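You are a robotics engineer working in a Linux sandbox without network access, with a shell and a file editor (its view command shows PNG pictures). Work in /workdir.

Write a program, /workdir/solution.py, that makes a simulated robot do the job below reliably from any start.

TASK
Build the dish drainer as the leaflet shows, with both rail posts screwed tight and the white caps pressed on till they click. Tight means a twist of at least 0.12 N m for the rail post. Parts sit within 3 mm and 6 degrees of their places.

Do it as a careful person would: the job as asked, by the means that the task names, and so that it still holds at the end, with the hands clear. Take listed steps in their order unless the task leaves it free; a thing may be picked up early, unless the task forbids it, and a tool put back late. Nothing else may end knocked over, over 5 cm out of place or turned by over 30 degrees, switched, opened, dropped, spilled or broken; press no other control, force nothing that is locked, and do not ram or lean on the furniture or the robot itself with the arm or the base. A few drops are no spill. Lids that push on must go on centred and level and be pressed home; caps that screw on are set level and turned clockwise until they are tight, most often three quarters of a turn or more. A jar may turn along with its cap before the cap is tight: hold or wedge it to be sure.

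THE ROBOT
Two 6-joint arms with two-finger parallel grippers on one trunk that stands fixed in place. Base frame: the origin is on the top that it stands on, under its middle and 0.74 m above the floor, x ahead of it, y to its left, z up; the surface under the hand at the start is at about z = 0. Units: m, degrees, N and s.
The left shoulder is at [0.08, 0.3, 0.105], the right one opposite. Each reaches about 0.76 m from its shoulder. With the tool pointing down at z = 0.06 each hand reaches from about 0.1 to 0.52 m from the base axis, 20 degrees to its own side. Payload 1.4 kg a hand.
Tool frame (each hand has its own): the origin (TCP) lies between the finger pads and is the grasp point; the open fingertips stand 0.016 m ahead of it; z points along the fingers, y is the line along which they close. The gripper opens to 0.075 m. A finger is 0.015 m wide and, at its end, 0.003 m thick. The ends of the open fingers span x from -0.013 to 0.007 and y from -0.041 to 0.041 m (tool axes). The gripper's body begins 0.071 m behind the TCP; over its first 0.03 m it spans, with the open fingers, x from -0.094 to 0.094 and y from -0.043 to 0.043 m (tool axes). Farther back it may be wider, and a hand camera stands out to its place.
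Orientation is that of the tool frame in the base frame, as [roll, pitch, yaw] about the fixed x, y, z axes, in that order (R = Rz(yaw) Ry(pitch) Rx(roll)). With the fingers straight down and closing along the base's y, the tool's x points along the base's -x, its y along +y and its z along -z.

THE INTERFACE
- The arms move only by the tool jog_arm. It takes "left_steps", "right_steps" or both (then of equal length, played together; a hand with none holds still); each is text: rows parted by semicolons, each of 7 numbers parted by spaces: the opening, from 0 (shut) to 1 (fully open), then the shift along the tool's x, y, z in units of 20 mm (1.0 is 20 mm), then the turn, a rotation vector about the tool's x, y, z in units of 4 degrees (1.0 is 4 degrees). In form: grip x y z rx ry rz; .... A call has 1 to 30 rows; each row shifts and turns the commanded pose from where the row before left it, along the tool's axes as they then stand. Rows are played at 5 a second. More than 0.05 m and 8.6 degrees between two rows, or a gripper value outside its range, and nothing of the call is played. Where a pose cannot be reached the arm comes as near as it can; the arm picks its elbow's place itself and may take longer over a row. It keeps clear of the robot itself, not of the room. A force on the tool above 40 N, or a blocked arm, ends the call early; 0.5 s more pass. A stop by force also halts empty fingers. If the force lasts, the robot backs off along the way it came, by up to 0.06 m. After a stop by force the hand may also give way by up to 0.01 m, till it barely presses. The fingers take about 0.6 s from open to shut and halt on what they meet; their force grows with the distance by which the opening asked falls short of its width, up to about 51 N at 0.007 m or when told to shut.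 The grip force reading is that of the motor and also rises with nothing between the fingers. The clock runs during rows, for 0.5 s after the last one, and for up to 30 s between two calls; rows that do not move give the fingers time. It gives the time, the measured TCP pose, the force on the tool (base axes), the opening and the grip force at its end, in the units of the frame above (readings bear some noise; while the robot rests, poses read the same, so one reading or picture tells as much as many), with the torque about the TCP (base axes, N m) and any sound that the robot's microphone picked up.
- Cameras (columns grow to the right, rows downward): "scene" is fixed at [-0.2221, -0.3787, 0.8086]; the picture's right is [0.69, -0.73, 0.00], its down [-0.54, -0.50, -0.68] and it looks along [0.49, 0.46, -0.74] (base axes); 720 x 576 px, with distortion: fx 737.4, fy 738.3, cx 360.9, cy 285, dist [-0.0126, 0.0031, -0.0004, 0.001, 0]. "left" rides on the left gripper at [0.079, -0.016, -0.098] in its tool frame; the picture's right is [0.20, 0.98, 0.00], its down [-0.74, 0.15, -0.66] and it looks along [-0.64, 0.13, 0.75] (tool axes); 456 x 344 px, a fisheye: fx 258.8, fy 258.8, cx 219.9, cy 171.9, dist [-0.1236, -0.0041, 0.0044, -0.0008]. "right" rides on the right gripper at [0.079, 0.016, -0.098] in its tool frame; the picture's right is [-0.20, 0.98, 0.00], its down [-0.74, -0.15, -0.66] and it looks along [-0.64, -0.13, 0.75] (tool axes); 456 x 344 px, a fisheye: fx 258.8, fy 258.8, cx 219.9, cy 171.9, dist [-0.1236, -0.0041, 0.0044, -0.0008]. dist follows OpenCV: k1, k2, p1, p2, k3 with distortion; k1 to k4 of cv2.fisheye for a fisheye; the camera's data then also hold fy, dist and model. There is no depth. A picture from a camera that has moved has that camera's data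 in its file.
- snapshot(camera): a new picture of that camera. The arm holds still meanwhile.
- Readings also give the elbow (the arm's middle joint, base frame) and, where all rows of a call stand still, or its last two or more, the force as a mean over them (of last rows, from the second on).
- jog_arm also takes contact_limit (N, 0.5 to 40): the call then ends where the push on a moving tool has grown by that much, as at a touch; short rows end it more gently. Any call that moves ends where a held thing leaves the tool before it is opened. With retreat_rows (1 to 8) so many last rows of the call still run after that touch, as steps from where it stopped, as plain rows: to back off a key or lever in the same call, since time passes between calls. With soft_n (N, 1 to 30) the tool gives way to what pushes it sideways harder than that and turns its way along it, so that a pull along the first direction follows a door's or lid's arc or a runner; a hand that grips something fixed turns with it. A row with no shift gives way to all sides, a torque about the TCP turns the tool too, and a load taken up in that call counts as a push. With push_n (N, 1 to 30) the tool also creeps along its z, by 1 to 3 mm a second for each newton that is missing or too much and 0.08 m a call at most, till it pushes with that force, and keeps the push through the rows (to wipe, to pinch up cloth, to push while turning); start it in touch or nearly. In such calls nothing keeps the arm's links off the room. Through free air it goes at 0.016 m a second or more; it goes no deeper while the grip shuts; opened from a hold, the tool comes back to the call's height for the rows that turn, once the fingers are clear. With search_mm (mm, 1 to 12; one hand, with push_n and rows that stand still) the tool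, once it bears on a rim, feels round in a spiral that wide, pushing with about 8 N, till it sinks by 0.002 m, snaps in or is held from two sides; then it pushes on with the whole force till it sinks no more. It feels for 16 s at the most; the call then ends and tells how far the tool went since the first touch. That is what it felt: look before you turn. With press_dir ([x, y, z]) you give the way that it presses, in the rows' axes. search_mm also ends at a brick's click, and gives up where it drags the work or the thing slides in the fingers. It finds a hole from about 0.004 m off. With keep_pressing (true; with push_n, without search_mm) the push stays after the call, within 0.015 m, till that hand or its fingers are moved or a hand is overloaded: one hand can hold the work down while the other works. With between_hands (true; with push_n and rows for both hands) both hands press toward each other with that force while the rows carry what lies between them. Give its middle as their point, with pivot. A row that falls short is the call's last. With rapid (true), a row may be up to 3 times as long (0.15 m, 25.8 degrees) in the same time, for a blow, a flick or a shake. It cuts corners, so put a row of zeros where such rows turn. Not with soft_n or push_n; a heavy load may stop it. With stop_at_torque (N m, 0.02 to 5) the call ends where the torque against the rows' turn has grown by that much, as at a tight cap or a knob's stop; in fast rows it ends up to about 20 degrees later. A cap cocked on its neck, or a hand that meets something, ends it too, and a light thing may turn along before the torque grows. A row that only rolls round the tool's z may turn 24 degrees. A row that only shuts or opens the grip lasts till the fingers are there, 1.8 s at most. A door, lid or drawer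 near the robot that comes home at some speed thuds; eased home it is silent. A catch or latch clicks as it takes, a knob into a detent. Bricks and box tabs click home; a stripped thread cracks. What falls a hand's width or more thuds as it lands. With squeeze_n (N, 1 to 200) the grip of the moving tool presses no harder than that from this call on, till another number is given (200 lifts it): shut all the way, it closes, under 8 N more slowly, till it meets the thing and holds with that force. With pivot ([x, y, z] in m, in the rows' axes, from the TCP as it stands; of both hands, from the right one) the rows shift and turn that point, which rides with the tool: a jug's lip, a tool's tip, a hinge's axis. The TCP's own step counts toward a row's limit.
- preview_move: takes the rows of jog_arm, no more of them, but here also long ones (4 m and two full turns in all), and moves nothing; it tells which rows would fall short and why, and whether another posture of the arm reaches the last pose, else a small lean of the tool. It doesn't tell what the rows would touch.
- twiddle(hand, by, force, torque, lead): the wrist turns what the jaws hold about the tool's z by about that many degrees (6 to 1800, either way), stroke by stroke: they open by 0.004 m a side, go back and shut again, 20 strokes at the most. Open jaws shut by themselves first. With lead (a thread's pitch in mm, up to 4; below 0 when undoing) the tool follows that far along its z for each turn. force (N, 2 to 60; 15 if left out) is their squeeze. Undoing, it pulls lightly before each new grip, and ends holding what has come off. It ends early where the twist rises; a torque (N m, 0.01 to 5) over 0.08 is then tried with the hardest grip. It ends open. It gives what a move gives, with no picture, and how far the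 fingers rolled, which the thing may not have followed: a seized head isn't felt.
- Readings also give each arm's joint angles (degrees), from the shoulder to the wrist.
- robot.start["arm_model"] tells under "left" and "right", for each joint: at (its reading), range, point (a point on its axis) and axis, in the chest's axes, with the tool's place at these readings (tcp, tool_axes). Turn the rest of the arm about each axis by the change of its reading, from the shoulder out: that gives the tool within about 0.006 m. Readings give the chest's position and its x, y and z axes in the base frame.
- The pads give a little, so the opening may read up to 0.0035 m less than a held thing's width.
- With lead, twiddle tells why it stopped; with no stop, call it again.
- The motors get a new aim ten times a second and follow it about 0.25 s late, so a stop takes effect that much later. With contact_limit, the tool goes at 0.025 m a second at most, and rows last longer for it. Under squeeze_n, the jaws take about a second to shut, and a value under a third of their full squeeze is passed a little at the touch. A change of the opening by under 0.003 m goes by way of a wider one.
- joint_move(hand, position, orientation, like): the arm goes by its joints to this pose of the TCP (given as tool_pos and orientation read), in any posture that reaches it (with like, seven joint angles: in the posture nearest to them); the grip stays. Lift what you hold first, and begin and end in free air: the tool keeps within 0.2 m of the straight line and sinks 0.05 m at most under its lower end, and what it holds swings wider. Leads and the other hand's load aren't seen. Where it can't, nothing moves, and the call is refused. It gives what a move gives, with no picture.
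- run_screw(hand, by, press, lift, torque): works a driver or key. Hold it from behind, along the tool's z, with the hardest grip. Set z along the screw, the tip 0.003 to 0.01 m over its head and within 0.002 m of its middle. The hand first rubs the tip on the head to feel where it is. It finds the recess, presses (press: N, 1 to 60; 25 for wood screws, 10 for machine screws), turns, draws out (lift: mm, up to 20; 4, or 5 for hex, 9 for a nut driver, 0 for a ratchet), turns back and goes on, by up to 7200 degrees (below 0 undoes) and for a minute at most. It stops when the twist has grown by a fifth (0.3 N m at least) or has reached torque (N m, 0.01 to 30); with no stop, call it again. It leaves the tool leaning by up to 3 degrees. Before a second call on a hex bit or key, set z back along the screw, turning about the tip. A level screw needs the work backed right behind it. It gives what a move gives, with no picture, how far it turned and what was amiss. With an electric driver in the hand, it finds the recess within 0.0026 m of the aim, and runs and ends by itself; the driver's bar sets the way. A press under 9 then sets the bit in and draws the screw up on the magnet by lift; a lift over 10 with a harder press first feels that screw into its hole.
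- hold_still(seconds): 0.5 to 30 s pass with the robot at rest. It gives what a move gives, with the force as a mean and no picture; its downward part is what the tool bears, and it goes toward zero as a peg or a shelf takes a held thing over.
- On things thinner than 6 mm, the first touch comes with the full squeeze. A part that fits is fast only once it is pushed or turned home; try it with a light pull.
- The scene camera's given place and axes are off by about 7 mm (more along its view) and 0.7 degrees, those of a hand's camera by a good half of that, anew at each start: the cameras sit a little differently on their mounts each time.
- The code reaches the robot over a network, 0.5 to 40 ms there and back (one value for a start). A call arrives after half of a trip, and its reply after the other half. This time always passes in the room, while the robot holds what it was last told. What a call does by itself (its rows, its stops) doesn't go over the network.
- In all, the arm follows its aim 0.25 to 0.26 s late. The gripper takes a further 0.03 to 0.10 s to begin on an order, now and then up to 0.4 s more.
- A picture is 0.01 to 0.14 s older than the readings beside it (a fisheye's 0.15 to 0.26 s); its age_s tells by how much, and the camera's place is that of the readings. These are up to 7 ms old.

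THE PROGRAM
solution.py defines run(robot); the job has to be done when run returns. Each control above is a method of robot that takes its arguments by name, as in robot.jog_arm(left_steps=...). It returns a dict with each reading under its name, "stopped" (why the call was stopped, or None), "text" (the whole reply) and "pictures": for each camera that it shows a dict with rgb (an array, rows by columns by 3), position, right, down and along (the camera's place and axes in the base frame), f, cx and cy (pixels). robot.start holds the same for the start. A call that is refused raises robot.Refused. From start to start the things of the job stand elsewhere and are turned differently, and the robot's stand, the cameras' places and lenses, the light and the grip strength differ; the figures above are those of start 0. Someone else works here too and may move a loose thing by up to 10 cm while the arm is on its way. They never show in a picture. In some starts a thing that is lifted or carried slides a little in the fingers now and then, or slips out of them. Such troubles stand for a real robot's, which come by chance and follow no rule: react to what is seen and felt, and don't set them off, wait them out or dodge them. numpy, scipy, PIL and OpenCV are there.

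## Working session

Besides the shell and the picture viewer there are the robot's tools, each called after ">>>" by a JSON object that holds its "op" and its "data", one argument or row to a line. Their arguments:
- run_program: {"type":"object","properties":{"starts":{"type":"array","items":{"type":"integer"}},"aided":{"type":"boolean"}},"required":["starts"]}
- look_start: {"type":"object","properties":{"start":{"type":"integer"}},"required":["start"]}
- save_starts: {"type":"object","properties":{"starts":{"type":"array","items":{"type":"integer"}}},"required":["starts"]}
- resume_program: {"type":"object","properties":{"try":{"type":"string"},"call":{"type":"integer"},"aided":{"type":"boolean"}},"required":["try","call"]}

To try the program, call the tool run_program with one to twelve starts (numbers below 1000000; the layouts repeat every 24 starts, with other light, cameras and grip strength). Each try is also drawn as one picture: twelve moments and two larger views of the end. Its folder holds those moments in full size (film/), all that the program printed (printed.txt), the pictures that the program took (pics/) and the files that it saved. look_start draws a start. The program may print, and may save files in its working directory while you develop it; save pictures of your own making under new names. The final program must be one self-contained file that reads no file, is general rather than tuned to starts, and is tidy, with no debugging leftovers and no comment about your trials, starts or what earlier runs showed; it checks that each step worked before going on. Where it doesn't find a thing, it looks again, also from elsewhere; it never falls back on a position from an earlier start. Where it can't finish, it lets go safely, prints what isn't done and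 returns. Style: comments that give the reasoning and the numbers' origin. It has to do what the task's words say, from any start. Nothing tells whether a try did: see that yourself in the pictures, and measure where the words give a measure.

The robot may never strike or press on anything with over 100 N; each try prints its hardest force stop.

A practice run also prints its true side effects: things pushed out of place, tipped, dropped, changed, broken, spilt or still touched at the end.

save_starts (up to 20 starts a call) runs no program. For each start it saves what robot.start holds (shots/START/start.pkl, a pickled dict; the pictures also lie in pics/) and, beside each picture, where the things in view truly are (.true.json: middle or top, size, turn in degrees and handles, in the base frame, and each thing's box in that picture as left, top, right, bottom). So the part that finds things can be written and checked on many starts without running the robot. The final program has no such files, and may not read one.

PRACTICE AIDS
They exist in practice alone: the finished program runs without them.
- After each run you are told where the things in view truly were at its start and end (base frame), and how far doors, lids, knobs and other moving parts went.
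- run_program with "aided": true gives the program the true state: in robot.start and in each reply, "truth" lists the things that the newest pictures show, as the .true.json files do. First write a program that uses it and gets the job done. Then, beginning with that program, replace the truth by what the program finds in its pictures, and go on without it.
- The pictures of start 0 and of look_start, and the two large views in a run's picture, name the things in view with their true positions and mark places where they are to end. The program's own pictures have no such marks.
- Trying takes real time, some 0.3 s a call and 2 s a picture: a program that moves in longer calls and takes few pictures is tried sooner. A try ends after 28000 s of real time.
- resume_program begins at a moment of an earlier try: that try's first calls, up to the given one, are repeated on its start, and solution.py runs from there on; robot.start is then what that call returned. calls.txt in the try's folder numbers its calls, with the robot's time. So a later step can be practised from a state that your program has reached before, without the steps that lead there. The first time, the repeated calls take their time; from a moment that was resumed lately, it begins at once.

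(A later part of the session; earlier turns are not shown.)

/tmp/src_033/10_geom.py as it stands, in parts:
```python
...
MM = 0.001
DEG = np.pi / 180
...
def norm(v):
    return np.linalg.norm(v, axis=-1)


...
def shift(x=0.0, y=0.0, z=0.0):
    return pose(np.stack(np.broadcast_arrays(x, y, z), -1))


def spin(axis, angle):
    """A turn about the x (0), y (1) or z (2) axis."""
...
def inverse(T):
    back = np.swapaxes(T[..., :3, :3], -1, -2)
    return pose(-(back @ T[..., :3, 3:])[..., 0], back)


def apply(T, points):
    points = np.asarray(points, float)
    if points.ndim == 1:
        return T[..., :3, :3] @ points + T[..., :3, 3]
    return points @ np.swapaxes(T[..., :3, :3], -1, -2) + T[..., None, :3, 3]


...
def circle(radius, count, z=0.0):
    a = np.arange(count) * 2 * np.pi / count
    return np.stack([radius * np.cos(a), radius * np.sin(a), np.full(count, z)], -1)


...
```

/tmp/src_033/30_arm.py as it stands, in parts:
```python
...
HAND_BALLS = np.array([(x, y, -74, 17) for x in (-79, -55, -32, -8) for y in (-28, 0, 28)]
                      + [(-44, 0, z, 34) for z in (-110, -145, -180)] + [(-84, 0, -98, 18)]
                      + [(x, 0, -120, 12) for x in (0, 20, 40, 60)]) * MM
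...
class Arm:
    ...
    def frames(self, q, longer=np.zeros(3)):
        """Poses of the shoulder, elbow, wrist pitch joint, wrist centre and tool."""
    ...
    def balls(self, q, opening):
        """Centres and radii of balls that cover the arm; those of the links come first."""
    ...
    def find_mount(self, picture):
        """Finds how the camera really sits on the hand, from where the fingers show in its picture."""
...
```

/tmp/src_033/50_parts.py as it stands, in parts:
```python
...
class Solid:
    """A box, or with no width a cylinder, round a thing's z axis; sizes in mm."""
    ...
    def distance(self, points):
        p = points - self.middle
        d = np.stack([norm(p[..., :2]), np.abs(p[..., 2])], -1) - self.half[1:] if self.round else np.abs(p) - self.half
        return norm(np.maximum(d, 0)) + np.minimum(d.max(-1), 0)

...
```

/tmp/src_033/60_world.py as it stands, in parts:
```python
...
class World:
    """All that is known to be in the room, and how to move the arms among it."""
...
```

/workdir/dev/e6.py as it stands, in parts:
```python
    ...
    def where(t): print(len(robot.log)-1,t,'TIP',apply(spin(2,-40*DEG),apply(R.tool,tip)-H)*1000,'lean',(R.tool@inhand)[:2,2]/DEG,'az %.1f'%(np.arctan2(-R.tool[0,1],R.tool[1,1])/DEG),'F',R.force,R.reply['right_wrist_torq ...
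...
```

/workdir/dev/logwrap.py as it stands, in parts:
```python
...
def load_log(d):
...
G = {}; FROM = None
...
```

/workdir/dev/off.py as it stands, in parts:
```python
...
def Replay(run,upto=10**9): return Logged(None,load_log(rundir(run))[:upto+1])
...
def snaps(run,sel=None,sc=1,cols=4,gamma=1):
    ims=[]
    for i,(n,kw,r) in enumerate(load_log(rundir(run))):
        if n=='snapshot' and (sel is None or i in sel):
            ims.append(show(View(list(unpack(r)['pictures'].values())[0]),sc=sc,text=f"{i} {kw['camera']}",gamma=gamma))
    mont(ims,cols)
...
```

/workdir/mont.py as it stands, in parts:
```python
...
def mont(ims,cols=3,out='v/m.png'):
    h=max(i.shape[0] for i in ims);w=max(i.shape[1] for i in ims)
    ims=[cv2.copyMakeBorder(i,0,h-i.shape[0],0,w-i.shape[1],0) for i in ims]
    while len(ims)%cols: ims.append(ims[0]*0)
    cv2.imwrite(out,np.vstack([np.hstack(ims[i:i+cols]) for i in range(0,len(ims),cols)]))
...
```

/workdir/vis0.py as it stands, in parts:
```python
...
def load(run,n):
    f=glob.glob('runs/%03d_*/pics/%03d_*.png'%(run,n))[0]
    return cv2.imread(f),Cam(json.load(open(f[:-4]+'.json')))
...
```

```bash
cd /workdir && cat dev/off.py | head -80; python3 - <<'E'
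import pickle,re,collections
D=[]
for s in range(4): D+=pickle.load(open(f'runs/034_start{s}/probe.pkl','rb'))
print(len(D))
c=collections.Counter(re.sub(r'[-\d.]+','N',re.sub(r'(row \d+, )+','',d[3]))[:260] for d in D)
for k,v in c.most_common(12): print(v,k)
print([d[3] for d in D if 'short' in d[3]][0])
E
```

```text
import glob,json,pickle,sys,os,time
sys.path.insert(0,'/workdir')
for _f in sorted(glob.glob('/workdir/src/*.py')): exec(compile(open(_f).read(),_f,'exec'))
from mont import mont
np.set_printoptions(precision=2,suppress=True,linewidth=200)
STARTS=[i for i in range(24) if i not in(18,21)]
def pic(f):
    d=json.load(open(f[:-4]+'.json'));d['rgb']=cv2.imread(f)[...,::-1].copy();return d
def rundir(run): return glob.glob('/workdir/runs/%03d_*'%run)[0] if isinstance(run,int) else '/workdir/runs/'+run
def rpic(run,n): return pic(glob.glob(rundir(run)+'/pics/%03d_*.png'%n)[0])
def spic(s,c): return pic(f'/workdir/shots/{s}/pics/000_{c}.png')
def show(v,sets=(),sc=2,box=None,gamma=1,text=None):
    im=(255*(np.clip(v.rgb[...,::-1],0,255)/255)**gamma).astype(np.uint8);o=np.zeros(2)
    if box is not None:
        x0,y0,x1,y1=[int(b) for b in box];im=cv2.copyMakeBorder(im,300,300,300,300,0)[y0+300:y1+300,x0+300:x1+300];o=np.array([x0,y0])
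    im=cv2.resize(im,None,fx=sc,fy=sc,interpolation=cv2.INTER_CUBIC)
    for pts,col in zip(sets,[(0,255,0),(0,0,255),(255,255,0),(255,0,255),(0,255,255),(255,0,0)]*9):
        for p in np.reshape(pts,(-1,2)):
            if np.all(np.abs(p)<3000): cv2.circle(im,tuple(int(round(c*16)) for c in((p-o+.5)*sc-.5)),16,col,-1,cv2.LINE_AA,4)
    if v.fisheye: im=im[::-1,::-1].copy()
    if text: cv2.putText(im,str(text),(3,14),0,0.5,(0,255,255),1)
    return im
exec(open('/workdir/dev/logwrap.py').read())
def Replay(run,upto=10**9): return Logged(None,load_log(rundir(run))[:upto+1])
def v8():
    V=pickle.load(open('/workdir/dev/v8.pkl','rb'));out={}
    for k,vs in V.items():
        for i,d in enumerate(vs):
            P=d['pose'];v=View(dict(rgb=d['rgb'],f=d['f'][0],fy=d['f'][1],cx=d['c'][0],cy=d['c'][1],model='fisheye',dist=d['dist'],right=P[:3,0],down=P[:3,1],along=P[:3,2],position=P[:3,3]));v.open=d['open'];out[k+str(i)]=v
    return out
def ortho(v,T,u,w,res=0.25,step=10,gamma=0.8):
    """picture of plane T (x right,y up) over ranges u,w in mm"""
    us=np.arange(u[0],u[1],res);ws=np.arange(w[1],w[0],-res)
    P=np.stack(np.broadcast_arrays(us[None],ws[:,None],0.),-1)*MM
    px=v.project(apply(T,P.reshape(-1,3))).reshape(len(ws),len(us),2).astype(np.float32)
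    im=cv2.remap(v.rgb,px[...,0],px[...,1],cv2.INTER_CUBIC)[...,::-1];im=(255*(np.clip(im,0,255)/255)**gamma).astype(np.uint8).copy()
    if step:
        for a in range(int(np.ceil(u[0]/step))*step,int(u[1]),step):
            x=int(round((a-u[0])/res))
            if (a//step)%2==0: cv2.putText(im,str(a),(x-8,10),0,0.35,(0,255,255),1)
            for b in range(int(np.ceil(w[0]/step))*step,int(w[1]),step):
                y=int(round((w[1]-b)/res));cv2.circle(im,(x,y),1,(255,255,0),-1)
                if (b//step)%2==0: cv2.putText(im,str(b),(0,y+4),0,0.35,(0,255,255),1)
    return im
def replay_views(run,*files,quiet=True):
    import io,contextlib
    for f in files: exec(compile(open('/workdir/dev/'+f).read(),f,'exec'),globals())
    ALL=[];_l=Arm.look
    def lk(s,*a,**k): v=_l(s,*a,**k);v.call=len(s.robot.log)-1;ALL.append(v);return v
    Arm.look=lk
    with contextlib.redirect_stdout(io.StringIO() if quiet else sys.stdout):
        try: main(Replay(run))
        except (End,AssertionError): pass
    Arm.look=_l
    return ALL
def side(v,p,u,w,res,step=10):
    d=p-v.eye;az=np.arctan2(d[1],d[0])
    return ortho(v,flat_pose(p[0],p[1],az-np.pi/2,p[2])@spin(0,np.pi/2),u,w,res,step)
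def truth(s):
    out={}
    for f in glob.glob(f'/workdir/shots/{s}/pics/*.true.json'):
        for t in json.load(open(f))['things']: out[(t['name'],tuple(t.get('centre',())))]=t
    return list(out.values())
def snaps(run,sel=None,sc=1,cols=4,gamma=1):
    ims=[]
    for i,(n,kw,r) in enumerate(load_log(rundir(run))):
        if n=='snapshot' and (sel is None or i in sel):
            ims.append(show(View(list(unpack(r)['pictures'].values())[0]),sc=sc,text=f"{i} {kw['camera']}",gamma=gamma))
    mont(ims,cols)
STD={'taken','stopped','text','clock','chest position','chest axes','pictures','real','truth','arm_model'}
def events(run):
    for i,(n,kw,r) in enumerate(load_log(rundir(run))):
        if isinstance(r,str): print(i,n,'REFUSED',r);continue
        x={k:v for k,v in r.items() if k not in STD and not k.startswith(('left_','right_')) and 'allow' not in k and 'mean' not in k}
        ls=[l for l in r.get('text','').split('\n') if l.split(':')[0] not in r and l.strip() and n!='snapshot' and i]
        if x or ls or r.get('stopped'): print(i,n,x,ls,r.get('stopped'))
def track(run,name,a=0,b=9999):
    last=None
    for i,(n,kw,r) in enumerate(load_log(rundir(run))):
        if a<=i<=b and not isinstance(r,str) and n=='snapshot':
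3486
1418 every row is in reach
215 right hand would fall short: row N (row N: the arm would meet the robot's body; short by N m and N degrees; no clear posture reaches the last pose from here; it does with the tool turned by [N, N, N] degrees about the base axes)
182 left hand would fall short: row N (row N: the arm would meet the robot's body; short by N m and N degrees; no clear posture reaches the last pose from here; it does with the tool turned by [N, N, N] degrees about the base axes)
163 right hand would fall short: N (row N: the arm would meet the robot's body; short by N m and N degrees; no clear posture reaches the last pose from here; it does with the tool turned by [N, N, N] degrees about the base axes)
137 left hand would fall short: N (row N: the arm would meet the robot's body; short by N m and N degrees; no clear posture reaches the last pose from here; it does with the tool turned by [N, N, N] degrees about the base axes)
104 left hand would fall short: N, N (row N: the arm would meet the robot's body; short by N m and N degrees; no clear posture reaches the last pose from here)
96 right hand would fall short: N (row N: the arm would meet the robot's body; short by N m and N degrees; no clear posture reaches the last pose from here)
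94 right hand would fall short: N, N (row N: the arm would meet the robot's body; short by N m and N degrees; no clear posture reaches the last pose from here)
94 left hand would fall short: N, N (row N: the arm would meet the robot's body; short by N m and N degrees; no clear posture reaches the last pose from here; it does with the tool turned by [N, N, N] degrees about the base axes)
91 right hand would fall short: N, N (row N: the arm would meet the robot's body; short by N m and N degrees; no clear posture reaches the last pose from here; it does with the tool turned by [N, N, N] degrees about the base axes)
90 left hand would fall short: N (row N: the arm would meet the robot's body; short by N m and N degrees; no clear posture reaches the last pose from here)
68 left hand would fall short: N, N, N (row N: the arm would meet the robot's body; short by N m and N degrees; no clear posture reaches the last pose from here)
right hand would fall short: row 26, 27 (row 26: the arm would meet the robot's body; short by 0.006 m and 1.0 degrees; no clear posture reaches the last pose from here; it does with the tool turned by [9.0, 12.0, -4.0] degrees about the base axes)
```

```bash
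cd /workdir && cat src/50_parts.py | sed -n 1,201p; cat dev/mw.py
```

```text
# ---------------------------------------------------------------- things

class Solid:
    """A box, or with no width a cylinder, round a thing's z axis; sizes in mm."""

    def __init__(self, low, high, length, width=None):
        self.round = width is None
        self.half = np.array([length, width or length, high - low]) * MM / 2
        self.middle = (low + high) * MM / 2 * EZ

    def distance(self, points):
        p = points - self.middle
        d = np.stack([norm(p[..., :2]), np.abs(p[..., 2])], -1) - self.half[1:] if self.round else np.abs(p) - self.half
        return norm(np.maximum(d, 0)) + np.minimum(d.max(-1), 0)

    def entry(self, eye, rays, swell):
        """How far each ray runs till it meets the solid, made larger all round by swell."""
        eye, half, rays = eye - self.middle, self.half + swell, rays + 1e-9
        a, b = (-half - eye) / rays, (half - eye) / rays
        near, far = np.minimum(a, b).max(-1), np.maximum(a, b).min(-1)
        if self.round:
            square, mixed = (rays[..., :2] ** 2).sum(-1), rays[..., :2] @ eye[:2]
            root = np.sqrt(np.maximum(mixed ** 2 - square * (eye[:2] @ eye[:2] - half[0] ** 2), 0))
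            near, far = np.maximum(near, (-mixed - root) / square), np.minimum(far, (root - mixed) / square)
        return np.where((near < far) & (near > 0), near, np.inf)

    def rim(self, spacing):
        if self.round:
            return circle(self.half[0], max(int(2 * np.pi * self.half[0] / spacing), 5))
        corners = np.array([(1, 1, 0), (-1, 1, 0), (-1, -1, 0), (1, -1, 0), (1, 1, 0)]) * self.half
        return np.concatenate([np.linspace(a, b, int(norm(b - a) / spacing) + 1, endpoint=False)
                               for a, b in zip(corners, corners[1:])])

    def skin(self, spacing):
        levels = np.linspace(-1, 1, int(2 * self.half[2] / spacing) + 2) * self.half[2]
        return np.concatenate([self.rim(spacing) + self.middle + z * EZ for z in levels])

    def outline(self, eye):
        """The silhouette as the eye sees it: points, tangents, and directions that lead off the solid."""
        eye, parts = eye - self.middle, []
        spacing = np.clip(self.half.max() / 8, 4 * MM, 12 * MM)
        if self.round:
            radius, tall = self.half[1], self.half[2] * EZ
            toward, half = np.arctan2(eye[1], eye[0]), np.arccos(min(radius / norm(eye[:2]), 1))
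            for spoke in spin(2, toward + np.array([half, -half]))[:, :3, 0]:
                parts.append(line_outline(radius * spoke - tall, radius * spoke + tall, spoke, spacing))
            for way in (-1, 1):
                face_shows = way * eye[2] > tall[2]
                arc = np.linspace(half, 2 * np.pi - half, 11) if face_shows else np.linspace(-half, half, 11)
                spokes = spin(2, toward + arc[1:-1])[:, :3, 0]
                parts.append((radius * spokes + way * tall, np.cross(EZ, spokes), spokes + way * EZ))
        else:
            faces = np.r_[np.eye(3), -np.eye(3)]
            beyond = faces @ eye - np.abs(faces) @ self.half
            facing = beyond >= min(beyond.max(), 0)
            for a in faces[facing]:
                for b in faces[~facing & (faces @ a == 0)]:
                    along = np.cross(a, b)
                    parts.append(line_outline((a + b - along) * self.half, (a + b + along) * self.half, a + b, spacing))
        return placed(pose(self.middle), join(*parts))


class Kind:
    """A shape, with its origin in the middle of the face that it rests on, and its colour.

    Things whose sides look as grey as the table have a ring (height, radius) on top that stands out.
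    """

    def __init__(self, name, colour, *solids, ring=None, weight=0.0):
        self.name, self.colour, self.solids, self.ring, self.weight = name, colour, solids, ring, weight
        self.round, self.half, self.middle = solids[0].round, solids[0].half, solids[0].middle
        self.width = 2 * self.half[1]
        self.low = min(s.middle[2] - s.half[2] for s in solids)
        self.high = max(s.middle[2] + s.half[2] for s in solids)
        self.end_over_end = pose(2 * self.middle) @ spin(1, np.pi)

    def skin(self, spacing=13 * MM):
        return np.concatenate([s.skin(spacing) for s in self.solids])

    def rests(self):
        """The ways it can come to rest on something level, the steadiest first."""
        side = shift(z=self.half[1]) @ spin(0, np.pi / 2) @ pose(-self.middle)
        if self in RODS:
            return [side]
        return [pose(), side] + [shift(z=self.high) @ spin(0, np.pi)] * (self is CAP)

    def outline(self, T, eye, whole=True):
        eye = apply(inverse(T), eye)
        points, tangents, outward = join(*[s.outline(eye) for s in self.solids])
        # An edge counts only where the thing's other solids are neither in front of it nor behind it.
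        bare = np.all([np.isinf(s.entry(eye, unit(points - eye), -0.5 * MM)) for s in self.solids], 0)
        bare &= whole | (points[:, 2] > -MM)        # the post's stud does not have its colour
        outline = points[bare], tangents[bare], outward[bare]
        if self in (CAP, PLATE_PEG, GLASS_PEG) and whole and eye[2] > self.high:
            # The near rim of the top shows as clearly as the far one, and would be taken for it.
            crease = hole_outline(2 * self.middle, self.half[0], 20 if self is CAP else 16)
            outline = join(outline, [part[crease[2] @ eye < 0] for part in crease])
        if self is CAP and whole:
            # Between the fingers, only its near and far edges tell anything.
            outline = [part[np.abs(outline[0] @ unit(np.cross(eye, EZ))) < 7.5 * MM] for part in outline]
        elif self.ring and unit(eye - self.high * EZ)[2] > 0.15:
            z, radius = np.array(self.ring) * MM
            points, tangents, inward = hole_outline(z * EZ, radius, 32)
            sides = (outline[0][:, 2] < z - MM) & whole
            outline = join([part[sides] for part in outline], (points, tangents, inward if self is CUP else -inward))
        if self is RAIL and whole and eye[2] > self.high:
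            outline = join(outline, *[hole_outline(np.array([x, 0, self.high]), 5.75 * MM, 12) for x in (-0.1, 0.1)])
        return placed(T, outline)


# Sizes measured in calibrated close-up pictures. A post is a body, a spigot on top and a stud below.
BASE = Kind("base", "wood", Solid(0, 28, 320, 170))
POST = Kind("rail post", "wood", Solid(0, 115, 22), Solid(115, 135, 10), Solid(-13, 0, 8), weight=0.35)
RAIL = Kind("cloth rail", "dark wood", Solid(0, 16, 236, 24), weight=0.55)
CUP = Kind("cutlery cup", "steel", Solid(0, 100, 56), ring=(100, 25.5), weight=0.9)
PLATE_PEG = Kind("plate peg", "wood", Solid(0, 95, 12))
GLASS_PEG = Kind("glass peg", "dark wood", Solid(0, 135, 12))
CAP = Kind("cap", "white", Solid(0, 18, 21), Solid(21.5, 22, 12.5), ring=(17, 10.5))
RODS = POST, PLATE_PEG, GLASS_PEG
LONG_HOLDER = Kind("holder of the plate pegs", "green", Solid(0, 22, 220, 89))
SHORT_HOLDER = Kind("holder of the posts", "green", Solid(0, 22, 140, 89))
LEAFLET = Kind("leaflet", "white", Solid(0, 297, 2, 420))
LEAFLET_LEAN = 28 * DEG
PEG_DEPTH, CUP_DEPTH, CAP_DEPTH = 18 * MM, 18 * MM, 12 * MM
THREAD, FIRST_TURN = 5 * MM, 45 * DEG       # a post's stud drops in freely up to its last 5 mm
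# What comes in each holder, and where its origin is.
SLOTS = {LONG_HOLDER: [(PLATE_PEG, (x, y, 6)) for x in (-90, -45, 0, 45, 90) for y in (-27, 27)],
         SHORT_HOLDER: [(GLASS_PEG, (x, 25, 6)) for x in (-50, 0, 50)] + [(POST, (x, -25, 22)) for x in (-35, 35)]}


class Thing:
    """A thing in the room; it rides with its parent, which may be another thing or an arm.

    A peg's ends look alike. Its sense is 1 if its top is where its pose says, -1 if it is not, and 0 if that is unknown.
    """

    def __init__(self, kind, place, parent=None, sense=1):
        self.kind, self.sense, self.fitted = kind, sense, False
        self.put(place, parent)

    def put(self, place, parent=None):
        self.parent, self.local = parent, place if parent is None else inverse(parent.pose) @ place

    @property
    def pose(self):
        return self.local if self.parent is None else self.parent.pose @ self.local

    @property
    def middle(self):
        return apply(self.pose, self.kind.middle)

    @property
    def skin(self):
        return apply(self.pose, self.kind.skin())


class Site(Thing):
    """A place for a part; depth is how far it goes into, or over, what it stands on."""

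    def __init__(self, kind, place, parent=None, depth=0.0, final=False):
        super().__init__(kind, place, parent)
        self.depth, self.final = depth, final

    def has(self, part):
        """Whether the part's lower end is in this place, if not yet all the way."""
        gap = (part.pose - self.pose)[:3, 3]
        return norm(gap[:2]) < (18 if self.kind is CAP else 8) * MM and abs(gap[2]) < self.depth - 5 * MM and part.pose[2, 2] > 0.9


def sites(stand):
    """The places in a holder, or those on the base in the leaflet's order.

    Within a step of the leaflet, the order keeps what is already fitted out of the hand's way.
    """
    def ordered(holes, direction):
        return [HOLES[k] for k in sorted(holes, key=lambda k: apply(stand.pose, HOLES[k]) @ direction)]

    if stand.kind is not BASE:
        return [Site(kind, stand.pose @ pose(np.array(at) * MM), stand, stand.kind.high - at[2] * MM - kind.low)
                for kind, at in SLOTS[stand.kind]]
    steps = [(POST, ordered(POST_HOLES, -EY), 0, -POST.low),
             (RAIL, [HOLES[POST_HOLES].mean(0)], 2 * POST.half[2], POST.high - 2 * POST.half[2]),
             (CUP, [RECESS], -CUP_DEPTH, CUP_DEPTH),
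             (PLATE_PEG, ordered(BACK_ROW, EY) + ordered(FRONT_ROW, EY), -PEG_DEPTH, PEG_DEPTH),
             (GLASS_PEG, ordered(GLASS_HOLES, -EX), -PEG_DEPTH, PEG_DEPTH),
             (CAP, ordered(GLASS_HOLES, -EX), GLASS_PEG.high - PEG_DEPTH - CAP_DEPTH, CAP_DEPTH)]
    return [Site(kind, stand.pose @ pose(hole + z * EZ), stand, depth, True)
            for kind, holes, z, depth in steps for hole in holes]


def obstacle(place, *sizes):
    return Thing(Kind("obstacle", None, Solid(*sizes)), place)


def limbs(arm, q=PARKED):
    """An arm as three plain obstacles: upper arm, forearm and hand."""
    shoulder, elbow, _, _, tool = arm.frames(q)
    return [obstacle(shoulder, -45, 300, 95), obstacle(elbow @ shift(x=-0.02), -30, 290, 120),
            obstacle(tool, -215, 16, 220, 110)]
exec(open('/workdir/dev/mock.py').read())
CAPS={1:[(120,71),(33,109),(532,-104)],2:[(100,114),(435,-173),(375,-265)],6:[(137,-120),(70,42),(451,-153)],9:[(185,-169),(102,-8),(235,-220)],13:[(205,-135),(12,-195),(31,-78)],17:[(151,50),(206,-24),(211,146)],19:[(105,83),(140,206),(242,-226)],8:[(181,95),(60,86),(103,172)],11:[(183,-230),(207,86),(145,-25)],16:[(134,211),(555,-115),(220,-119)],22:[(157,170),(131,117),(110,-44)],23:[(380,-77),(230,12),(66,-51)],0:[(175,50),(120,-10),(210,-130)]}
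def mock_world(s):
    robot=Mock(s);w=World(robot);tr=truth(s)
    for a in w.arms: a.move(np.linspace(a.q,PARKED,11)[1:])
    P=lambda t,z=0:flat_pose(*t['centre'][:2],t['yaw']*DEG,z);get=lambda n:[t for t in tr if t['name']==n]
    base=w.add(Thing(BASE,P(get('drainer base')[0])));w.add(Thing(RAIL,P(get('cloth rail')[0])));w.add(Thing(CUP,P(get('cutlery cup')[0])))
    for kind,name in((LONG_HOLDER,'plate peg'),(SHORT_HOLDER,'glass peg')):
        ts=get(name);yaw=(ts[0]['yaw']+90)*DEG if ts else 0;c=apply(spin(2,-yaw),np.array([t['centre'] for t in ts] or [(.33,base.pose[1,3]-.25,0)]))
        o=(c[:,0].min()+.09,c[:,1].min()+.027) if kind is LONG_HOLDER else (c[:,0].min()+.05,c[0,1]-.025)
        T=spin(2,yaw)@shift(*o) if s!=20 or kind is LONG_HOLDER else flat_pose(.3,-.233,0)
        h=w.add(Thing(kind,T));w.things+=[Thing(k,T@pose(np.array(at)*MM),h) for k,at in SLOTS[kind]]
    for x,y in CAPS.get(s,[]): w.add(Thing(CAP,shift(x*MM,y*MM)))
    x=apply(base.pose,BASE.skin())[:,0].max()+.015
    w.add(Thing(LEAFLET,shift(x,base.pose[1,3]+{13:-.08,23:-.03,2:-.05,17:.04,19:.04}.get(s,0))@spin(1,LEAFLET_LEAN)))
    w.unseen=[wall(max(.44,.02+max(apply(t.pose,t.kind.skin())[:,1].max() for t in w.things if t.kind.colour)))]
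    return w,base
def plan_all(s):
    w,base=mock_world(s);pl=Planner(w);o=[];t=time.time()
    for g in sites(base):
        parts=sorted([p for p in w.of(g.kind) if not p.fitted],key=lambda p:norm(p.middle[:2]-[.15,.05]))
        txt=g.kind.name.split()[-1][:2] if g.kind not in(PLATE_PEG,GLASS_PEG) else g.kind.name[0]
        for leg in range(3*bool(parts)):
            try: part,arm,place,hold,op,site=pl.choose(parts,g);txt+="n"*int(op<g.kind.width+.015)
            except Setback: txt+=':FAIL';part,site=parts[0],g
            else: txt+=':%s%d@%d/%.0f'%(arm.side[0].upper(),round(np.arctan2(hold[0,2],-hold[2,2])/DEG),round(1000*apply(hold,PAD)[0 if g.kind is RAIL else 2]),pl.cost)
            part.put(site.pose,site.parent);parts=[part]
            if site is g: part.fitted=True;break
        o.append(txt)
    print(s,*o,'%.0fs'%(time.time()-t),flush=True)
```

```bash
cd /workdir && cat > dev/ko.py <<'E'
exec(open('/workdir/dev/off.py').read())
import re
def probe_data():
    out={}
    for s in range(4):
        w=World(Replay(f'034_start{s}'))
        for a in w.arms: a.find_mount(a.robot.start['pictures'][a.side])
        for side,op,Q,text in pickle.load(open(f'/workdir/runs/034_start{s}/probe.pkl','rb')):
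            m=re.search(r'\(row (\d+): ([^;]*);',text)
            if m and 'body' not in m[2]: continue
            if not m and 'every' not in text: continue
            k=int(m[1]) if m else len(Q)
            d=out.setdefault((s,side,op),(w.arms[side=='right'],w,[],[]))
            for j in range(max(k-2,14),k): d[2].append(Q[j]);d[3].append(0)
            if m: d[2].append(Q[k]);d[3].append(1)
    return out
if __name__=='__main__':
    D=probe_data();rows=[];Y=[];H=[];U=[];S=[]
    for (s,side,op),(arm,w,Q,y) in D.items():
        q=np.array(Q);c,r=arm.balls(q,op);sh=arm.frames(q)[0]
        H.append(c);U.append(apply(inverse(sh),c));Y+=y;S+=[(s,side=='right',op,*x) for x in q]
    pickle.dump((np.concatenate(H),np.concatenate(U),r,np.array(Y),np.array(S),[a.foot for a in w.arms]),open('/tmp/ko.pkl','wb'))
    print(len(Y),sum(Y),len(r),[a.foot for a in w.arms])
E
python3 dev/ko.py
cat > /tmp/k2.py <<'E'
exec(open('/workdir/dev/off.py').read())
H,U,r,Y,S,feet=pickle.load(open('/tmp/ko.pkl','rb'))
n=len(HAND_BALLS);G={'link':slice(1,9),'cam':slice(9,10),'body':slice(10,22),'motor':slice(22,26),'stalk':slice(26,30),'fing':slice(30,None)}
def box(P,lo,hi,l,wd=None,c=(0,0)): return Solid(lo,hi,l,wd).distance(P-np.r_[c,0]*MM)
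own=np.where(S[:,1,None]>0,feet[1],feet[0])[:,None];oth=np.where(S[:,1,None]>0,feet[0],feet[1])[:,None]
u=U.copy();u[...,2]-=np.clip(u[...,2],0,.264)
mast=inverse(shift(z=0.1) @ spin(1, -27 * DEG))
O={'foot':box(H-own,0,66,78,218),'col':box(H-own,50,135,122),'ofoot':box(H-oth,0,66,78,218),'ocol':box(H-oth,50,135,122),'upper':norm(u)-.045,'post':box(H,0,120,110),'mast':box(apply(mast,H.reshape(-1,3)).reshape(H.shape),0,700,96)}
for o,d in O.items():
    d=d-r
    for g,sl in G.items():
        if g=='link' and o in('upper',): continue
        m=d[:,sl].min(1)*1000
        f=np.sort(m[Y==0])
        print(o,g,'free min',f[[0,2,10,30]].round(1),' blocked below free-min: %d'%(m[Y==1]<f[2]).sum())
E
python3 /tmp/k2.py
```

```text
8079 1750 92 [array([0.06, 0.3 , 0.  ]), array([ 0.06, -0.3 ,  0.  ])]
foot link free min [ 5.7 11.1 18.  37.1]  blocked below free-min: 3
foot cam free min [-15.9 -14.7 -12.4  -7.3]  blocked below free-min: 1
foot body free min [-13.4  -8.8  -4.7  -1.1]  blocked below free-min: 6
foot motor free min [-11.8  -9.3  -3.7   5.1]  blocked below free-min: 3
foot stalk free min [-14.3  -9.3  -5.8  -0.1]  blocked below free-min: 3
foot fing free min [-15.9 -15.2 -13.7 -10.9]  blocked below free-min: 3
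col link free min [ 0.5  8.4 18.2 30.2]  blocked below free-min: 2
col cam free min [-16.1 -15.  -13.3  -9.9]  blocked below free-min: 3
col body free min [-3.2 -1.9  2.5  6.1]  blocked below free-min: 13
col motor free min [-6.  -4.8 -0.4  4.3]  blocked below free-min: 1
col stalk free min [-13.4 -10.1  -4.4   0.9]  blocked below free-min: 1
col fing free min [-11.8  -8.1  -2.8   1.3]  blocked below free-min: 2
ofoot link free min [-18.3 -16.7  -9.2  11.2]  blocked below free-min: 8
ofoot cam free min [-15.1 -14.1 -11.3  -5.4]  blocked below free-min: 2
ofoot body free min [-12.1 -10.   -2.8   1.1]  blocked below free-min: 3
ofoot motor free min [-6.4 -2.8  3.  12.8]  blocked below free-min: 4
ofoot stalk free min [-6.  -1.9  7.7 16.1]  blocked below free-min: 1
ofoot fing free min [-16.1 -14.6 -13.5  -9.4]  blocked below free-min: 5
ocol link free min [-26.4 -12.   -5.2   3.4]  blocked below free-min: 1
ocol cam free min [-15.5 -14.1 -11.1  -5.3]  blocked below free-min: 1
ocol body free min [-5.3 -3.8  2.1  7.5]  blocked below free-min: 3
ocol motor free min [-6.3  1.5  5.5 12.6]  blocked below free-min: 5
ocol stalk free min [10.7 17.6 24.8 29.2]  blocked below free-min: 0
ocol fing free min [-14.9  -7.2  -4.9   0.7]  blocked below free-min: 7
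upper cam free min [-15.7 -15.5 -14.5 -12.6]  blocked below free-min: 6
upper body free min [ 2.8  4.1  7.8 11. ]  blocked below free-min: 12
upper motor free min [-2.2 -0.4  2.5  7.7]  blocked below free-min: 3
upper stalk free min [-3.2 -2.3  0.7  4.2]  blocked below free-min: 1
upper fing free min [2.2 2.4 4.7 7.4]  blocked below free-min: 34
post link free min [-14.8 -14.2 -11.9  -7.1]  blocked below free-min: 0
post cam free min [-15.9 -15.1 -13.6 -10.9]  blocked below free-min: 1
post body free min [-14.4 -11.6  -9.1  -4.9]  blocked below free-min: 4
post motor free min [-14.9 -14.1 -11.9  -5.3]  blocked below free-min: 0
post stalk free min [-13.4 -13.   -7.4  -0.3]  blocked below free-min: 0
post fing free min [-15.7 -15.6 -13.4  -9.9]  blocked below free-min: 1
mast link free min [-14.5 -14.4 -12.9 -10.1]  blocked below free-min: 2
mast cam free min [-15.  -14.3 -12.1  -7.4]  blocked below free-min: 0
mast body free min [-15.7 -10.7  -7.1  -3.2]  blocked below free-min: 1
mast motor free min [-14.4 -13.6  -6.7  -2.1]  blocked below free-min: 0
mast stalk free min [-15.5  -9.9  -3.2   3.1]  blocked below free-min: 0
mast fing free min [-12.6 -11.5  -8.5  -4.3]  blocked below free-min: 0
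```

```bash
cd /workdir && grep -n "shove\|refused\|Setback\|no plan\|^.*cap .*pitch" runs/033_start116/out.txt | cut -c1-220 | tail -32; echo; grep -n "shove\|refused\|Setback\|no plan\|^.*cap .*pitch" runs/033_start92/out.txt | cut -c1-200 | tail -50 | head -30; cat dev/logwrap.py
```

```text
642:[978] shove cap 69 left 5.02 [133.51 233.43  21.54] [124.24 204.9   21.54] [ 0.5   0.43 -0.75]
648:Setback: the left arm was held up (out of reach).
651:Setback: the left arm was held up (out of reach).
654:Setback: the left arm was held up (out of reach).
657:Setback: the left arm was held up (out of reach).
660:Setback: the left arm was held up (out of reach).
663:Setback: the left arm was held up (out of reach).
666:Setback: the left arm was held up (out of reach).
669:Setback: the left arm was held up (out of reach).
672:Setback: the left arm was held up (out of reach).
675:Setback: the left arm was held up (out of reach).
678:Setback: the left arm was held up (out of reach).
681:Setback: the left arm was held up (out of reach).
684:Setback: the left arm was held up (out of reach).
687:Setback: the left arm was held up (out of reach).
690:Setback: the left arm was held up (out of reach).
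693:Setback: the left arm was held up (out of reach).
696:Setback: the left arm was held up (out of reach).
699:Setback: the left arm was held up (out of reach).
702:Setback: the left arm was held up (out of reach).
705:Setback: the left arm was held up (out of reach).
708:Setback: the left arm was held up (out of reach).
711:Setback: the left arm was held up (out of reach).
714:Setback: the left arm was held up (out of reach).
717:Setback: the left arm was held up (out of reach).
720:Setback: the left arm was held up (out of reach).
723:Setback: the left arm was held up (out of reach).
726:Setback: the left arm was held up (out of reach).
729:Setback: the left arm was held up (out of reach).
732:Setback: the left arm was held up (out of reach).
735:Setback: the left arm was held up (out of reach).
738:Setback: the left arm was held up (out of reach).

805:Setback: the left arm was held up (out of reach).
806:[1300]   refused right [ 79.79  23.07 111.08  -0.92  23.21  21.74]
807:[1303]   refused right [79.15 28.66 96.62 20.18 28.01 35.6 ]
808:[1306]   refused right [ 77.21  25.97 105.56   6.95  33.4   33.53]
809:[1308]   refused right [74.96 37.32 82.9  34.99 40.34 33.26]
810:[1310]   refused right [73.34 33.21 94.1  19.75 44.89 28.96]
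811:[1311]   refused right [ 81.17  26.   101.49  13.42  19.59  23.42]
812:[1312]   refused right [81.1  32.74 86.66 32.67 22.62 36.76]
813:[1313]   refused right [ 74.89  28.07 104.01   6.18  36.6   14.99]
814:[1318] cap left pitch -14.00 cost 47.63 [ 98.3  188.37  11.56] to [223.82 -54.9  142.  ] t 2345.10
817:Setback: the left arm was held up (out of reach).
818:[1328]   refused right [72.48 40.41 80.37 38.31 50.79 45.63]
819:[1331]   refused right [75.21 30.35 97.2  19.05 41.98 47.35]
820:[1333]   refused right [77.53 32.62 89.34 30.21 35.11 49.11]
821:[1337]   refused right [72.48 40.41 80.37 38.31 50.79 45.63]
822:[1338]   refused right [81.06 32.79 86.58 32.73 22.65 36.79]
823:[1340]   refused right [79.11 28.71 96.54 20.23 28.04 35.63]
824:[1342]   refused right [73.3  33.26 94.01 19.82 44.91 29.  ]
825:[1347] cap left pitch -14.00 cost 49.91 [ 98.59 188.5   11.46] to [223.82 -54.9  142.  ] t 2431.90
828:Setback: the left arm was held up (out of reach).
829:[1355]   refused right [77.53 32.64 89.32 30.21 35.13 49.1 ]
830:[1357]   refused right [ 79.74  23.12 110.99  -0.87  23.25  21.74]
831:[1359]   refused right [ 77.17  26.03 105.46   7.    33.44  33.53]
832:[1361]   refused right [75.21 30.37 97.18 19.05 41.99 47.33]
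833:[1364]   refused right [72.48 40.43 80.35 38.31 50.81 45.61]
834:[1365]   refused right [ 81.13  26.06 101.39  13.47  19.64  23.43]
835:[1366]   refused right [81.06 32.81 86.55 32.73 22.67 36.78]
836:[1371] cap left pitch -14.00 cost 52.97 [ 98.57 188.59  11.46] to [223.82 -54.9  142.  ] t 2495.90
839:Setback: the left arm was held up (out of reach).
840:[1379]   refused right [ 74.85  28.14 103.91   6.25  36.65  14.98]


import pickle, time, sys, os, glob, json, traceback
np.set_printoptions(precision=2, suppress=True, linewidth=200)
RESUME = None
ROBOT = []
def trace(*a): print('[%d]' % (len(ROBOT[-1].log) - 1) if ROBOT else '', *['%.2f' % x if isinstance(x, (float, np.floating)) else x for x in a])
def load_log(d):
    out = []
    with open(d + '/log.pkl', 'rb') as f:
        try:
            while True: out.append(pickle.load(f))
        except EOFError: pass
    if isinstance(out[0], list):
        out = out[0]; fs = sorted(glob.glob(d + '/pics/*.png'), key=lambda f: int(os.path.basename(f).split('_')[0]))
        def P(f): return dict(json.load(open(f[:-4] + '.json')), rgb=np.fromfile(f, np.uint8))
        out[0][2]['pictures'] = {f.split('_')[-1][:-4]: P(f) for f in fs[:3]}; fs = fs[3:]
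        for e in out:
            if e[0] == 'snapshot': e[2]['pictures'] = {e[1]['camera']: P(fs.pop(0))}
    return out
def pack(r): return dict(r, pictures={k: dict(p, rgb=cv2.imencode('.png', np.asarray(p['rgb'])[..., ::-1])[1]) for k, p in r.get('pictures', {}).items()})
def unpack(r): return dict(r, pictures={k: dict(p, rgb=cv2.imdecode(p['rgb'], 1)[..., ::-1].copy()) for k, p in r.get('pictures', {}).items()})
class End(BaseException): pass
class Logged:
    """Logs calls; first replays `past` (a loaded log)."""
    def __init__(s, robot, past=()):
        ROBOT.append(s); s.r = robot; s.past = past; s.log = []; s.f = open('log.pkl', 'wb') if robot else None
        s.Refused = robot.Refused if robot else type('Refused', (Exception,), {})
        s.start = unpack(past[0][2]) if past else robot.start
        s.add(past[0] if past else ('start', {}, pack(robot.start)))
    def add(s, e):
        s.log.append(e)
        if s.f: pickle.dump(e, s.f); s.f.flush()
    def __getattr__(s, name):
        if name.startswith('__'): raise AttributeError(name)
        def call(**kw):
            if len(s.log) < len(s.past):
                e = s.past[len(s.log)]; assert e[0] == name, (len(s.log), e[0], name); s.add(e)
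                if isinstance(e[2], str): raise s.Refused(e[2])
                if len(s.log) == len(s.past): print('--- live from here')
                return unpack(e[2])
            if not s.r: raise End()
            t = time.time()
            try: r = getattr(s.r, name)(**kw)
            except s.Refused as e:
                s.add((name, kw, str(e))); raise
            s.add((name, kw, dict(pack(r), real=time.time() - t)))
            return r
        return call
def run(robot):
    out = sys.stdout; sys.stderr = sys.stdout = open('out.txt', 'w', buffering=1); t = time.time()
    try: main(Logged(robot, load_log('/workdir/runs/' + RESUME[0])[:RESUME[1] + 1] if RESUME else ()))
    except Exception: traceback.print_exc(limit=-4, file=sys.stdout)
    finally: print('real', round(time.time() - t), 'cpu', round(time.process_time())); sys.stdout.close(); sys.stderr = sys.stdout = out


# ---- checkpoints: state_<call>.pkl
G = {}; FROM = None
def skip(job, goal): return False
def checkpoint(job):
    robot = ROBOT[-1] if ROBOT else None
    if not robot or not robot.r: return
    w, e = job.world, job.eyes; names = {id(v): k for k, v in globals().items() if isinstance(v, Kind)}
    def T(t): return dict(kind=names.get(id(t.kind)) or [s.__dict__ for s in t.kind.solids], parent=w.things.index(t.parent) if t.parent in w.things else None, attrs={k: v for k, v in t.__dict__.items() if k not in ('kind', 'parent')})
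    pickle.dump(dict(arms=[{k: v for k, v in a.__dict__.items() if k not in ('robot', 'held', 'reply')} for a in w.arms], things=[T(t) for t in w.things], unseen=[T(t) for t in w.unseen],
                     cal=(e.calibration.state, e.calibration.doubt), grey=[e.grey[a] for a in w.arms], rng=w.random.bit_generator.state), open('state_%d.pkl' % (len(robot.log) - 1), 'wb'))
def restore(job, run, call):
    d = pickle.load(open('/workdir/runs/%s/state_%d.pkl' % (run, call), 'rb')); w, e = job.world, job.eyes
    def T(t):
        if isinstance(t['kind'], str): kind = globals()[t['kind']]
        else:
            ss = [Solid(0, 1, 1) for _ in t['kind']]; [s.__dict__.update(x) for s, x in zip(ss, t['kind'])]; kind = Kind('obstacle', None, *ss)
        th = Thing(kind, pose()); th.__dict__.update(t['attrs']); return th
    w.things = [T(t) for t in d['things']]; w.unseen = [T(t) for t in d['unseen']]; w.table = w.things[0]; w.random.bit_generator.state = d['rng']
    for th, t in zip(w.things, d['things']): th.parent = None if t['parent'] is None else w.things[t['parent']]
    for a, x, g in zip(w.arms, d['arms'], d['grey']): a.__dict__.update(x); e.grey[a] = g
    job.survey.base = w.of(BASE)[0]; e.calibration = Calibration(w.arms, pose()); e.calibration.state, e.calibration.doubt = d['cal']
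def resumed(robot, run, call, offline=False):
    """A job restored at a checkpoint; offline, the rest of the log is replayed."""
    log = load_log('/workdir/runs/' + run); r = Logged(robot, log if offline else log[:call + 1])
    for x in log[1:call + 1]: r.add(x)
    job = G['j'] = Job(r); restore(job, run, call); return job
def main(robot):
    job = G['j'] = resumed(robot.r, *FROM) if FROM else Job(robot)
    missing = job.build(); job.persist(job.withdraw); trace('END missing', missing, job.world.arms[0].reply['clock'])
```

```bash
cd /workdir && sed -n 636,655p runs/033_start116/out.txt | cut -c1-200; python3 - <<'E'
exec(open('/workdir/dev/off.py').read())
L=load_log('runs/033_start116')
for i in range(974,996):
    n,kw,r=L[i]
    if isinstance(r,str): print(i,n,'REF',r);continue
    ls=[l for l in r.get('text','').split('\n') if l.split(':')[0] not in r and l.strip()]
    print(i,n,len(list(kw.values())[0].split(';')) if 'steps' in list(kw)[0] else '',r.get('left_tool_pos'),r.get('left_joint angles'),[l[:260] for l in ls if n!='snapshot'])
snaps('033_start116',range(955,1000),cols=3)
E
ls runs/033_start116 runs/033_start116/film | head -60 | tr '\n' ' '
```

```text
[959]   refused left [-63.11  -2.32 134.69  64.82 -14.84 -49.04]
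[961]   refused right [ 75.12  32.9   90.45  29.29  26.24 -12.13]
[966]   refused right [ 73.35  25.42 106.76  19.04  16.13 -82.2 ]
[968]   refused right [ 77.7   29.78  93.29  36.8    4.33 -80.56]
[971]   refused left [-62.14  -5.78 138.13  67.62 -11.28 -61.83]
[973]   refused right [71.08 41.91 77.99 36.06 45.85 29.92]
[978] shove cap 69 left 5.02 [133.51 233.43  21.54] [124.24 204.9   21.54] [ 0.5   0.43 -0.75]
[981]   sight cap 0.91 [112.56 202.69  10.16] [-2.61 -0.13] [0.15 0.01]
[982]       settle 0 [-1.85  0.39 -0.58] [ 0.13  0.58  0.19 -0.08  0.1  -0.26]
[983]       settle 1 [0.47 0.11 0.21] [-0.04 -0.38 -0.   -0.02  0.01 -0.17]
[984] locate cap [112.56 202.69  10.16]
[986] SETBACK
Setback: the left arm was held up (out of reach).
[986] locate cap [112.56 202.69  10.16]
[988] SETBACK
Setback: the left arm was held up (out of reach).
[988] locate cap [112.56 202.69  10.16]
[990] SETBACK
Setback: the left arm was held up (out of reach).
[990] locate cap [112.56 202.69  10.16]
974 preview_move 1 None None []
975 preview_move 1 None None []
976 preview_move 1 None None []
977 preview_move 1 None None []
978 preview_move 1 None None []
979 joint_move  [0.2357, 0.2971, 0.5486] [4.3, -24.5, 0.0, 44.1, 71.3, 93.5, -0.3] []
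980 jog_arm 29 [0.1293, 0.233, 0.0801] [-4.0, 2.1, 0.0, 135.4, 85.5, 76.9, 52.9] []
981 snapshot  None None []
982 jog_arm 10 [0.1277, 0.2318, 0.0306] [-3.8, 9.7, 0.0, 141.1, 71.7, 76.7, 53.3] []
983 jog_arm 2 [0.1255, 0.2321, 0.0297] [-4.0, 10.6, 0.0, 141.3, 71.6, 76.8, 53.2] []
984 jog_arm 22 [0.1168, 0.2075, 0.0314] [4.1, 8.3, 0.0, 143.3, 70.5, 71.6, 59.3] []
985 jog_arm 12 [0.1125, 0.2082, 0.0368] [4.0, 8.1, 0.0, 143.3, 72.3, 71.7, 59.0] []
986 joint_move  [0.1119, 0.2079, 0.0374] [4.1, 8.1, 0.0, 143.2, 72.6, 71.7, 59.1] []
987 jog_arm 14 [0.1118, 0.2079, 0.0374] [4.1, 8.1, 0.0, 143.2, 72.6, 71.7, 59.1] []
988 joint_move REF it found no way there; nothing moved
989 jog_arm 14 [0.1118, 0.2079, 0.0374] [4.1, 8.1, 0.0, 143.2, 72.6, 71.7, 59.1] []
990 joint_move REF it found no way there; nothing moved
991 jog_arm 14 [0.1118, 0.2079, 0.0374] [4.1, 8.1, 0.0, 143.3, 72.6, 71.7, 59.1] []
992 joint_move REF it found no way there; nothing moved
993 jog_arm 14 [0.1118, 0.2079, 0.0374] [4.1, 8.1, 0.0, 143.3, 72.6, 71.7, 59.1] []
994 joint_move REF it found no way there; nothing moved
995 jog_arm 14 [0.1118, 0.2079, 0.0374] [4.1, 8.1, 0.0, 143.3, 72.6, 71.7, 59.1] []
runs/033_start116: calls.txt film film.png log.pkl out.txt pics printed.txt solution.py state_158.pkl state_293.pkl state_331.pkl state_366.pkl state_404.pkl state_434.pkl state_467.pkl state_498.pkl state_527.pkl state_558.pkl state_590.pkl state_618.pkl state_64.pkl state_649.pkl state_679.pkl state_724.pkl state_756.pkl state_783.pkl state_817.pkl state_854.pkl  runs/033_start116/film: 00_0s.png 01_40s.png 02_96s.png 03_174s.png 04_252s.png 05_399s.png 06_552s.png 07_850s.png 08_994s.png 09_1162s.png 10_1433s.png 11_1619s.png 
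```

View /workdir/v/m.png

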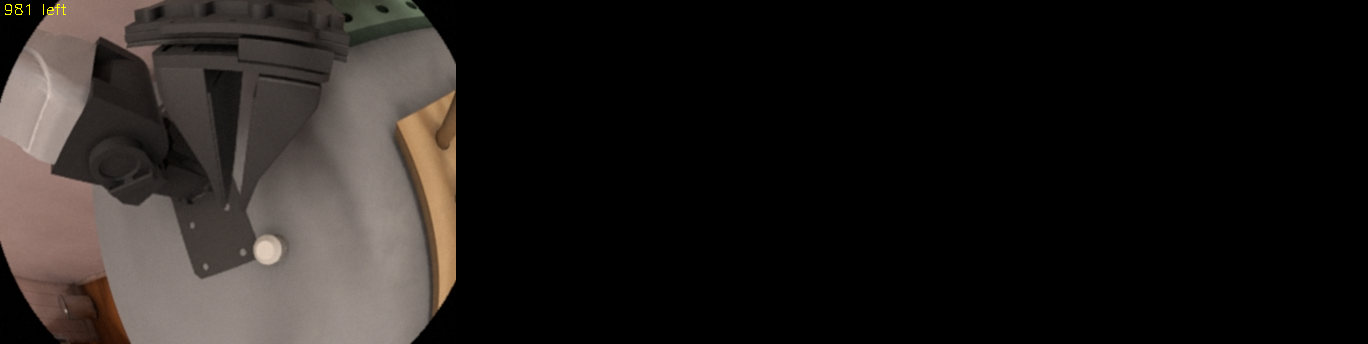

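```bash
cd /workdir && cat > /tmp/k3.py <<'E'
exec(open('/workdir/dev/off.py').read())
from scipy.optimize import minimize
H,U,r,Y,S,feet=pickle.load(open('/tmp/ko.pkl','rb'))
H=H*1000;U=U*1000;r=r*1000;feet=np.array(feet)*1000
own=np.where(S[:,1,None]>0,feet[1],feet[0])[:,None];oth=np.where(S[:,1,None]>0,feet[0],feet[1])[:,None]
P=np.where((H[...,1]>0)[...,None],H-feet[0],H-feet[1])
F=P[Y==0][:,30:].reshape(-1,3);R=np.tile(r[30:],(Y==0).sum())
ims=[]
for z0,z1 in((0,12),(12,24),(24,36),(36,48),(48,60),(60,72),(72,90),(90,130)):
    im=np.zeros((340,300,3),np.uint8)
    for p,rr in zip(F[(F[:,2]>z0)&(F[:,2]<z1)],R[(F[:,2]>z0)&(F[:,2]<z1)]):
        cv2.circle(im,(int(p[0]*1.5+120),int(340-abs(p[1])*2)),int(rr*1.5),(255,255,255),-1)
    cv2.rectangle(im,(int(120-37*1.5),340),(int(120+37*1.5),340-204),(0,0,255),1);cv2.putText(im,f'{z0}',(3,14),0,.5,(0,255,255));ims.append(im)
mont(ims,4)
E
python3 /tmp/k3.py
```

```text
(no output)
```

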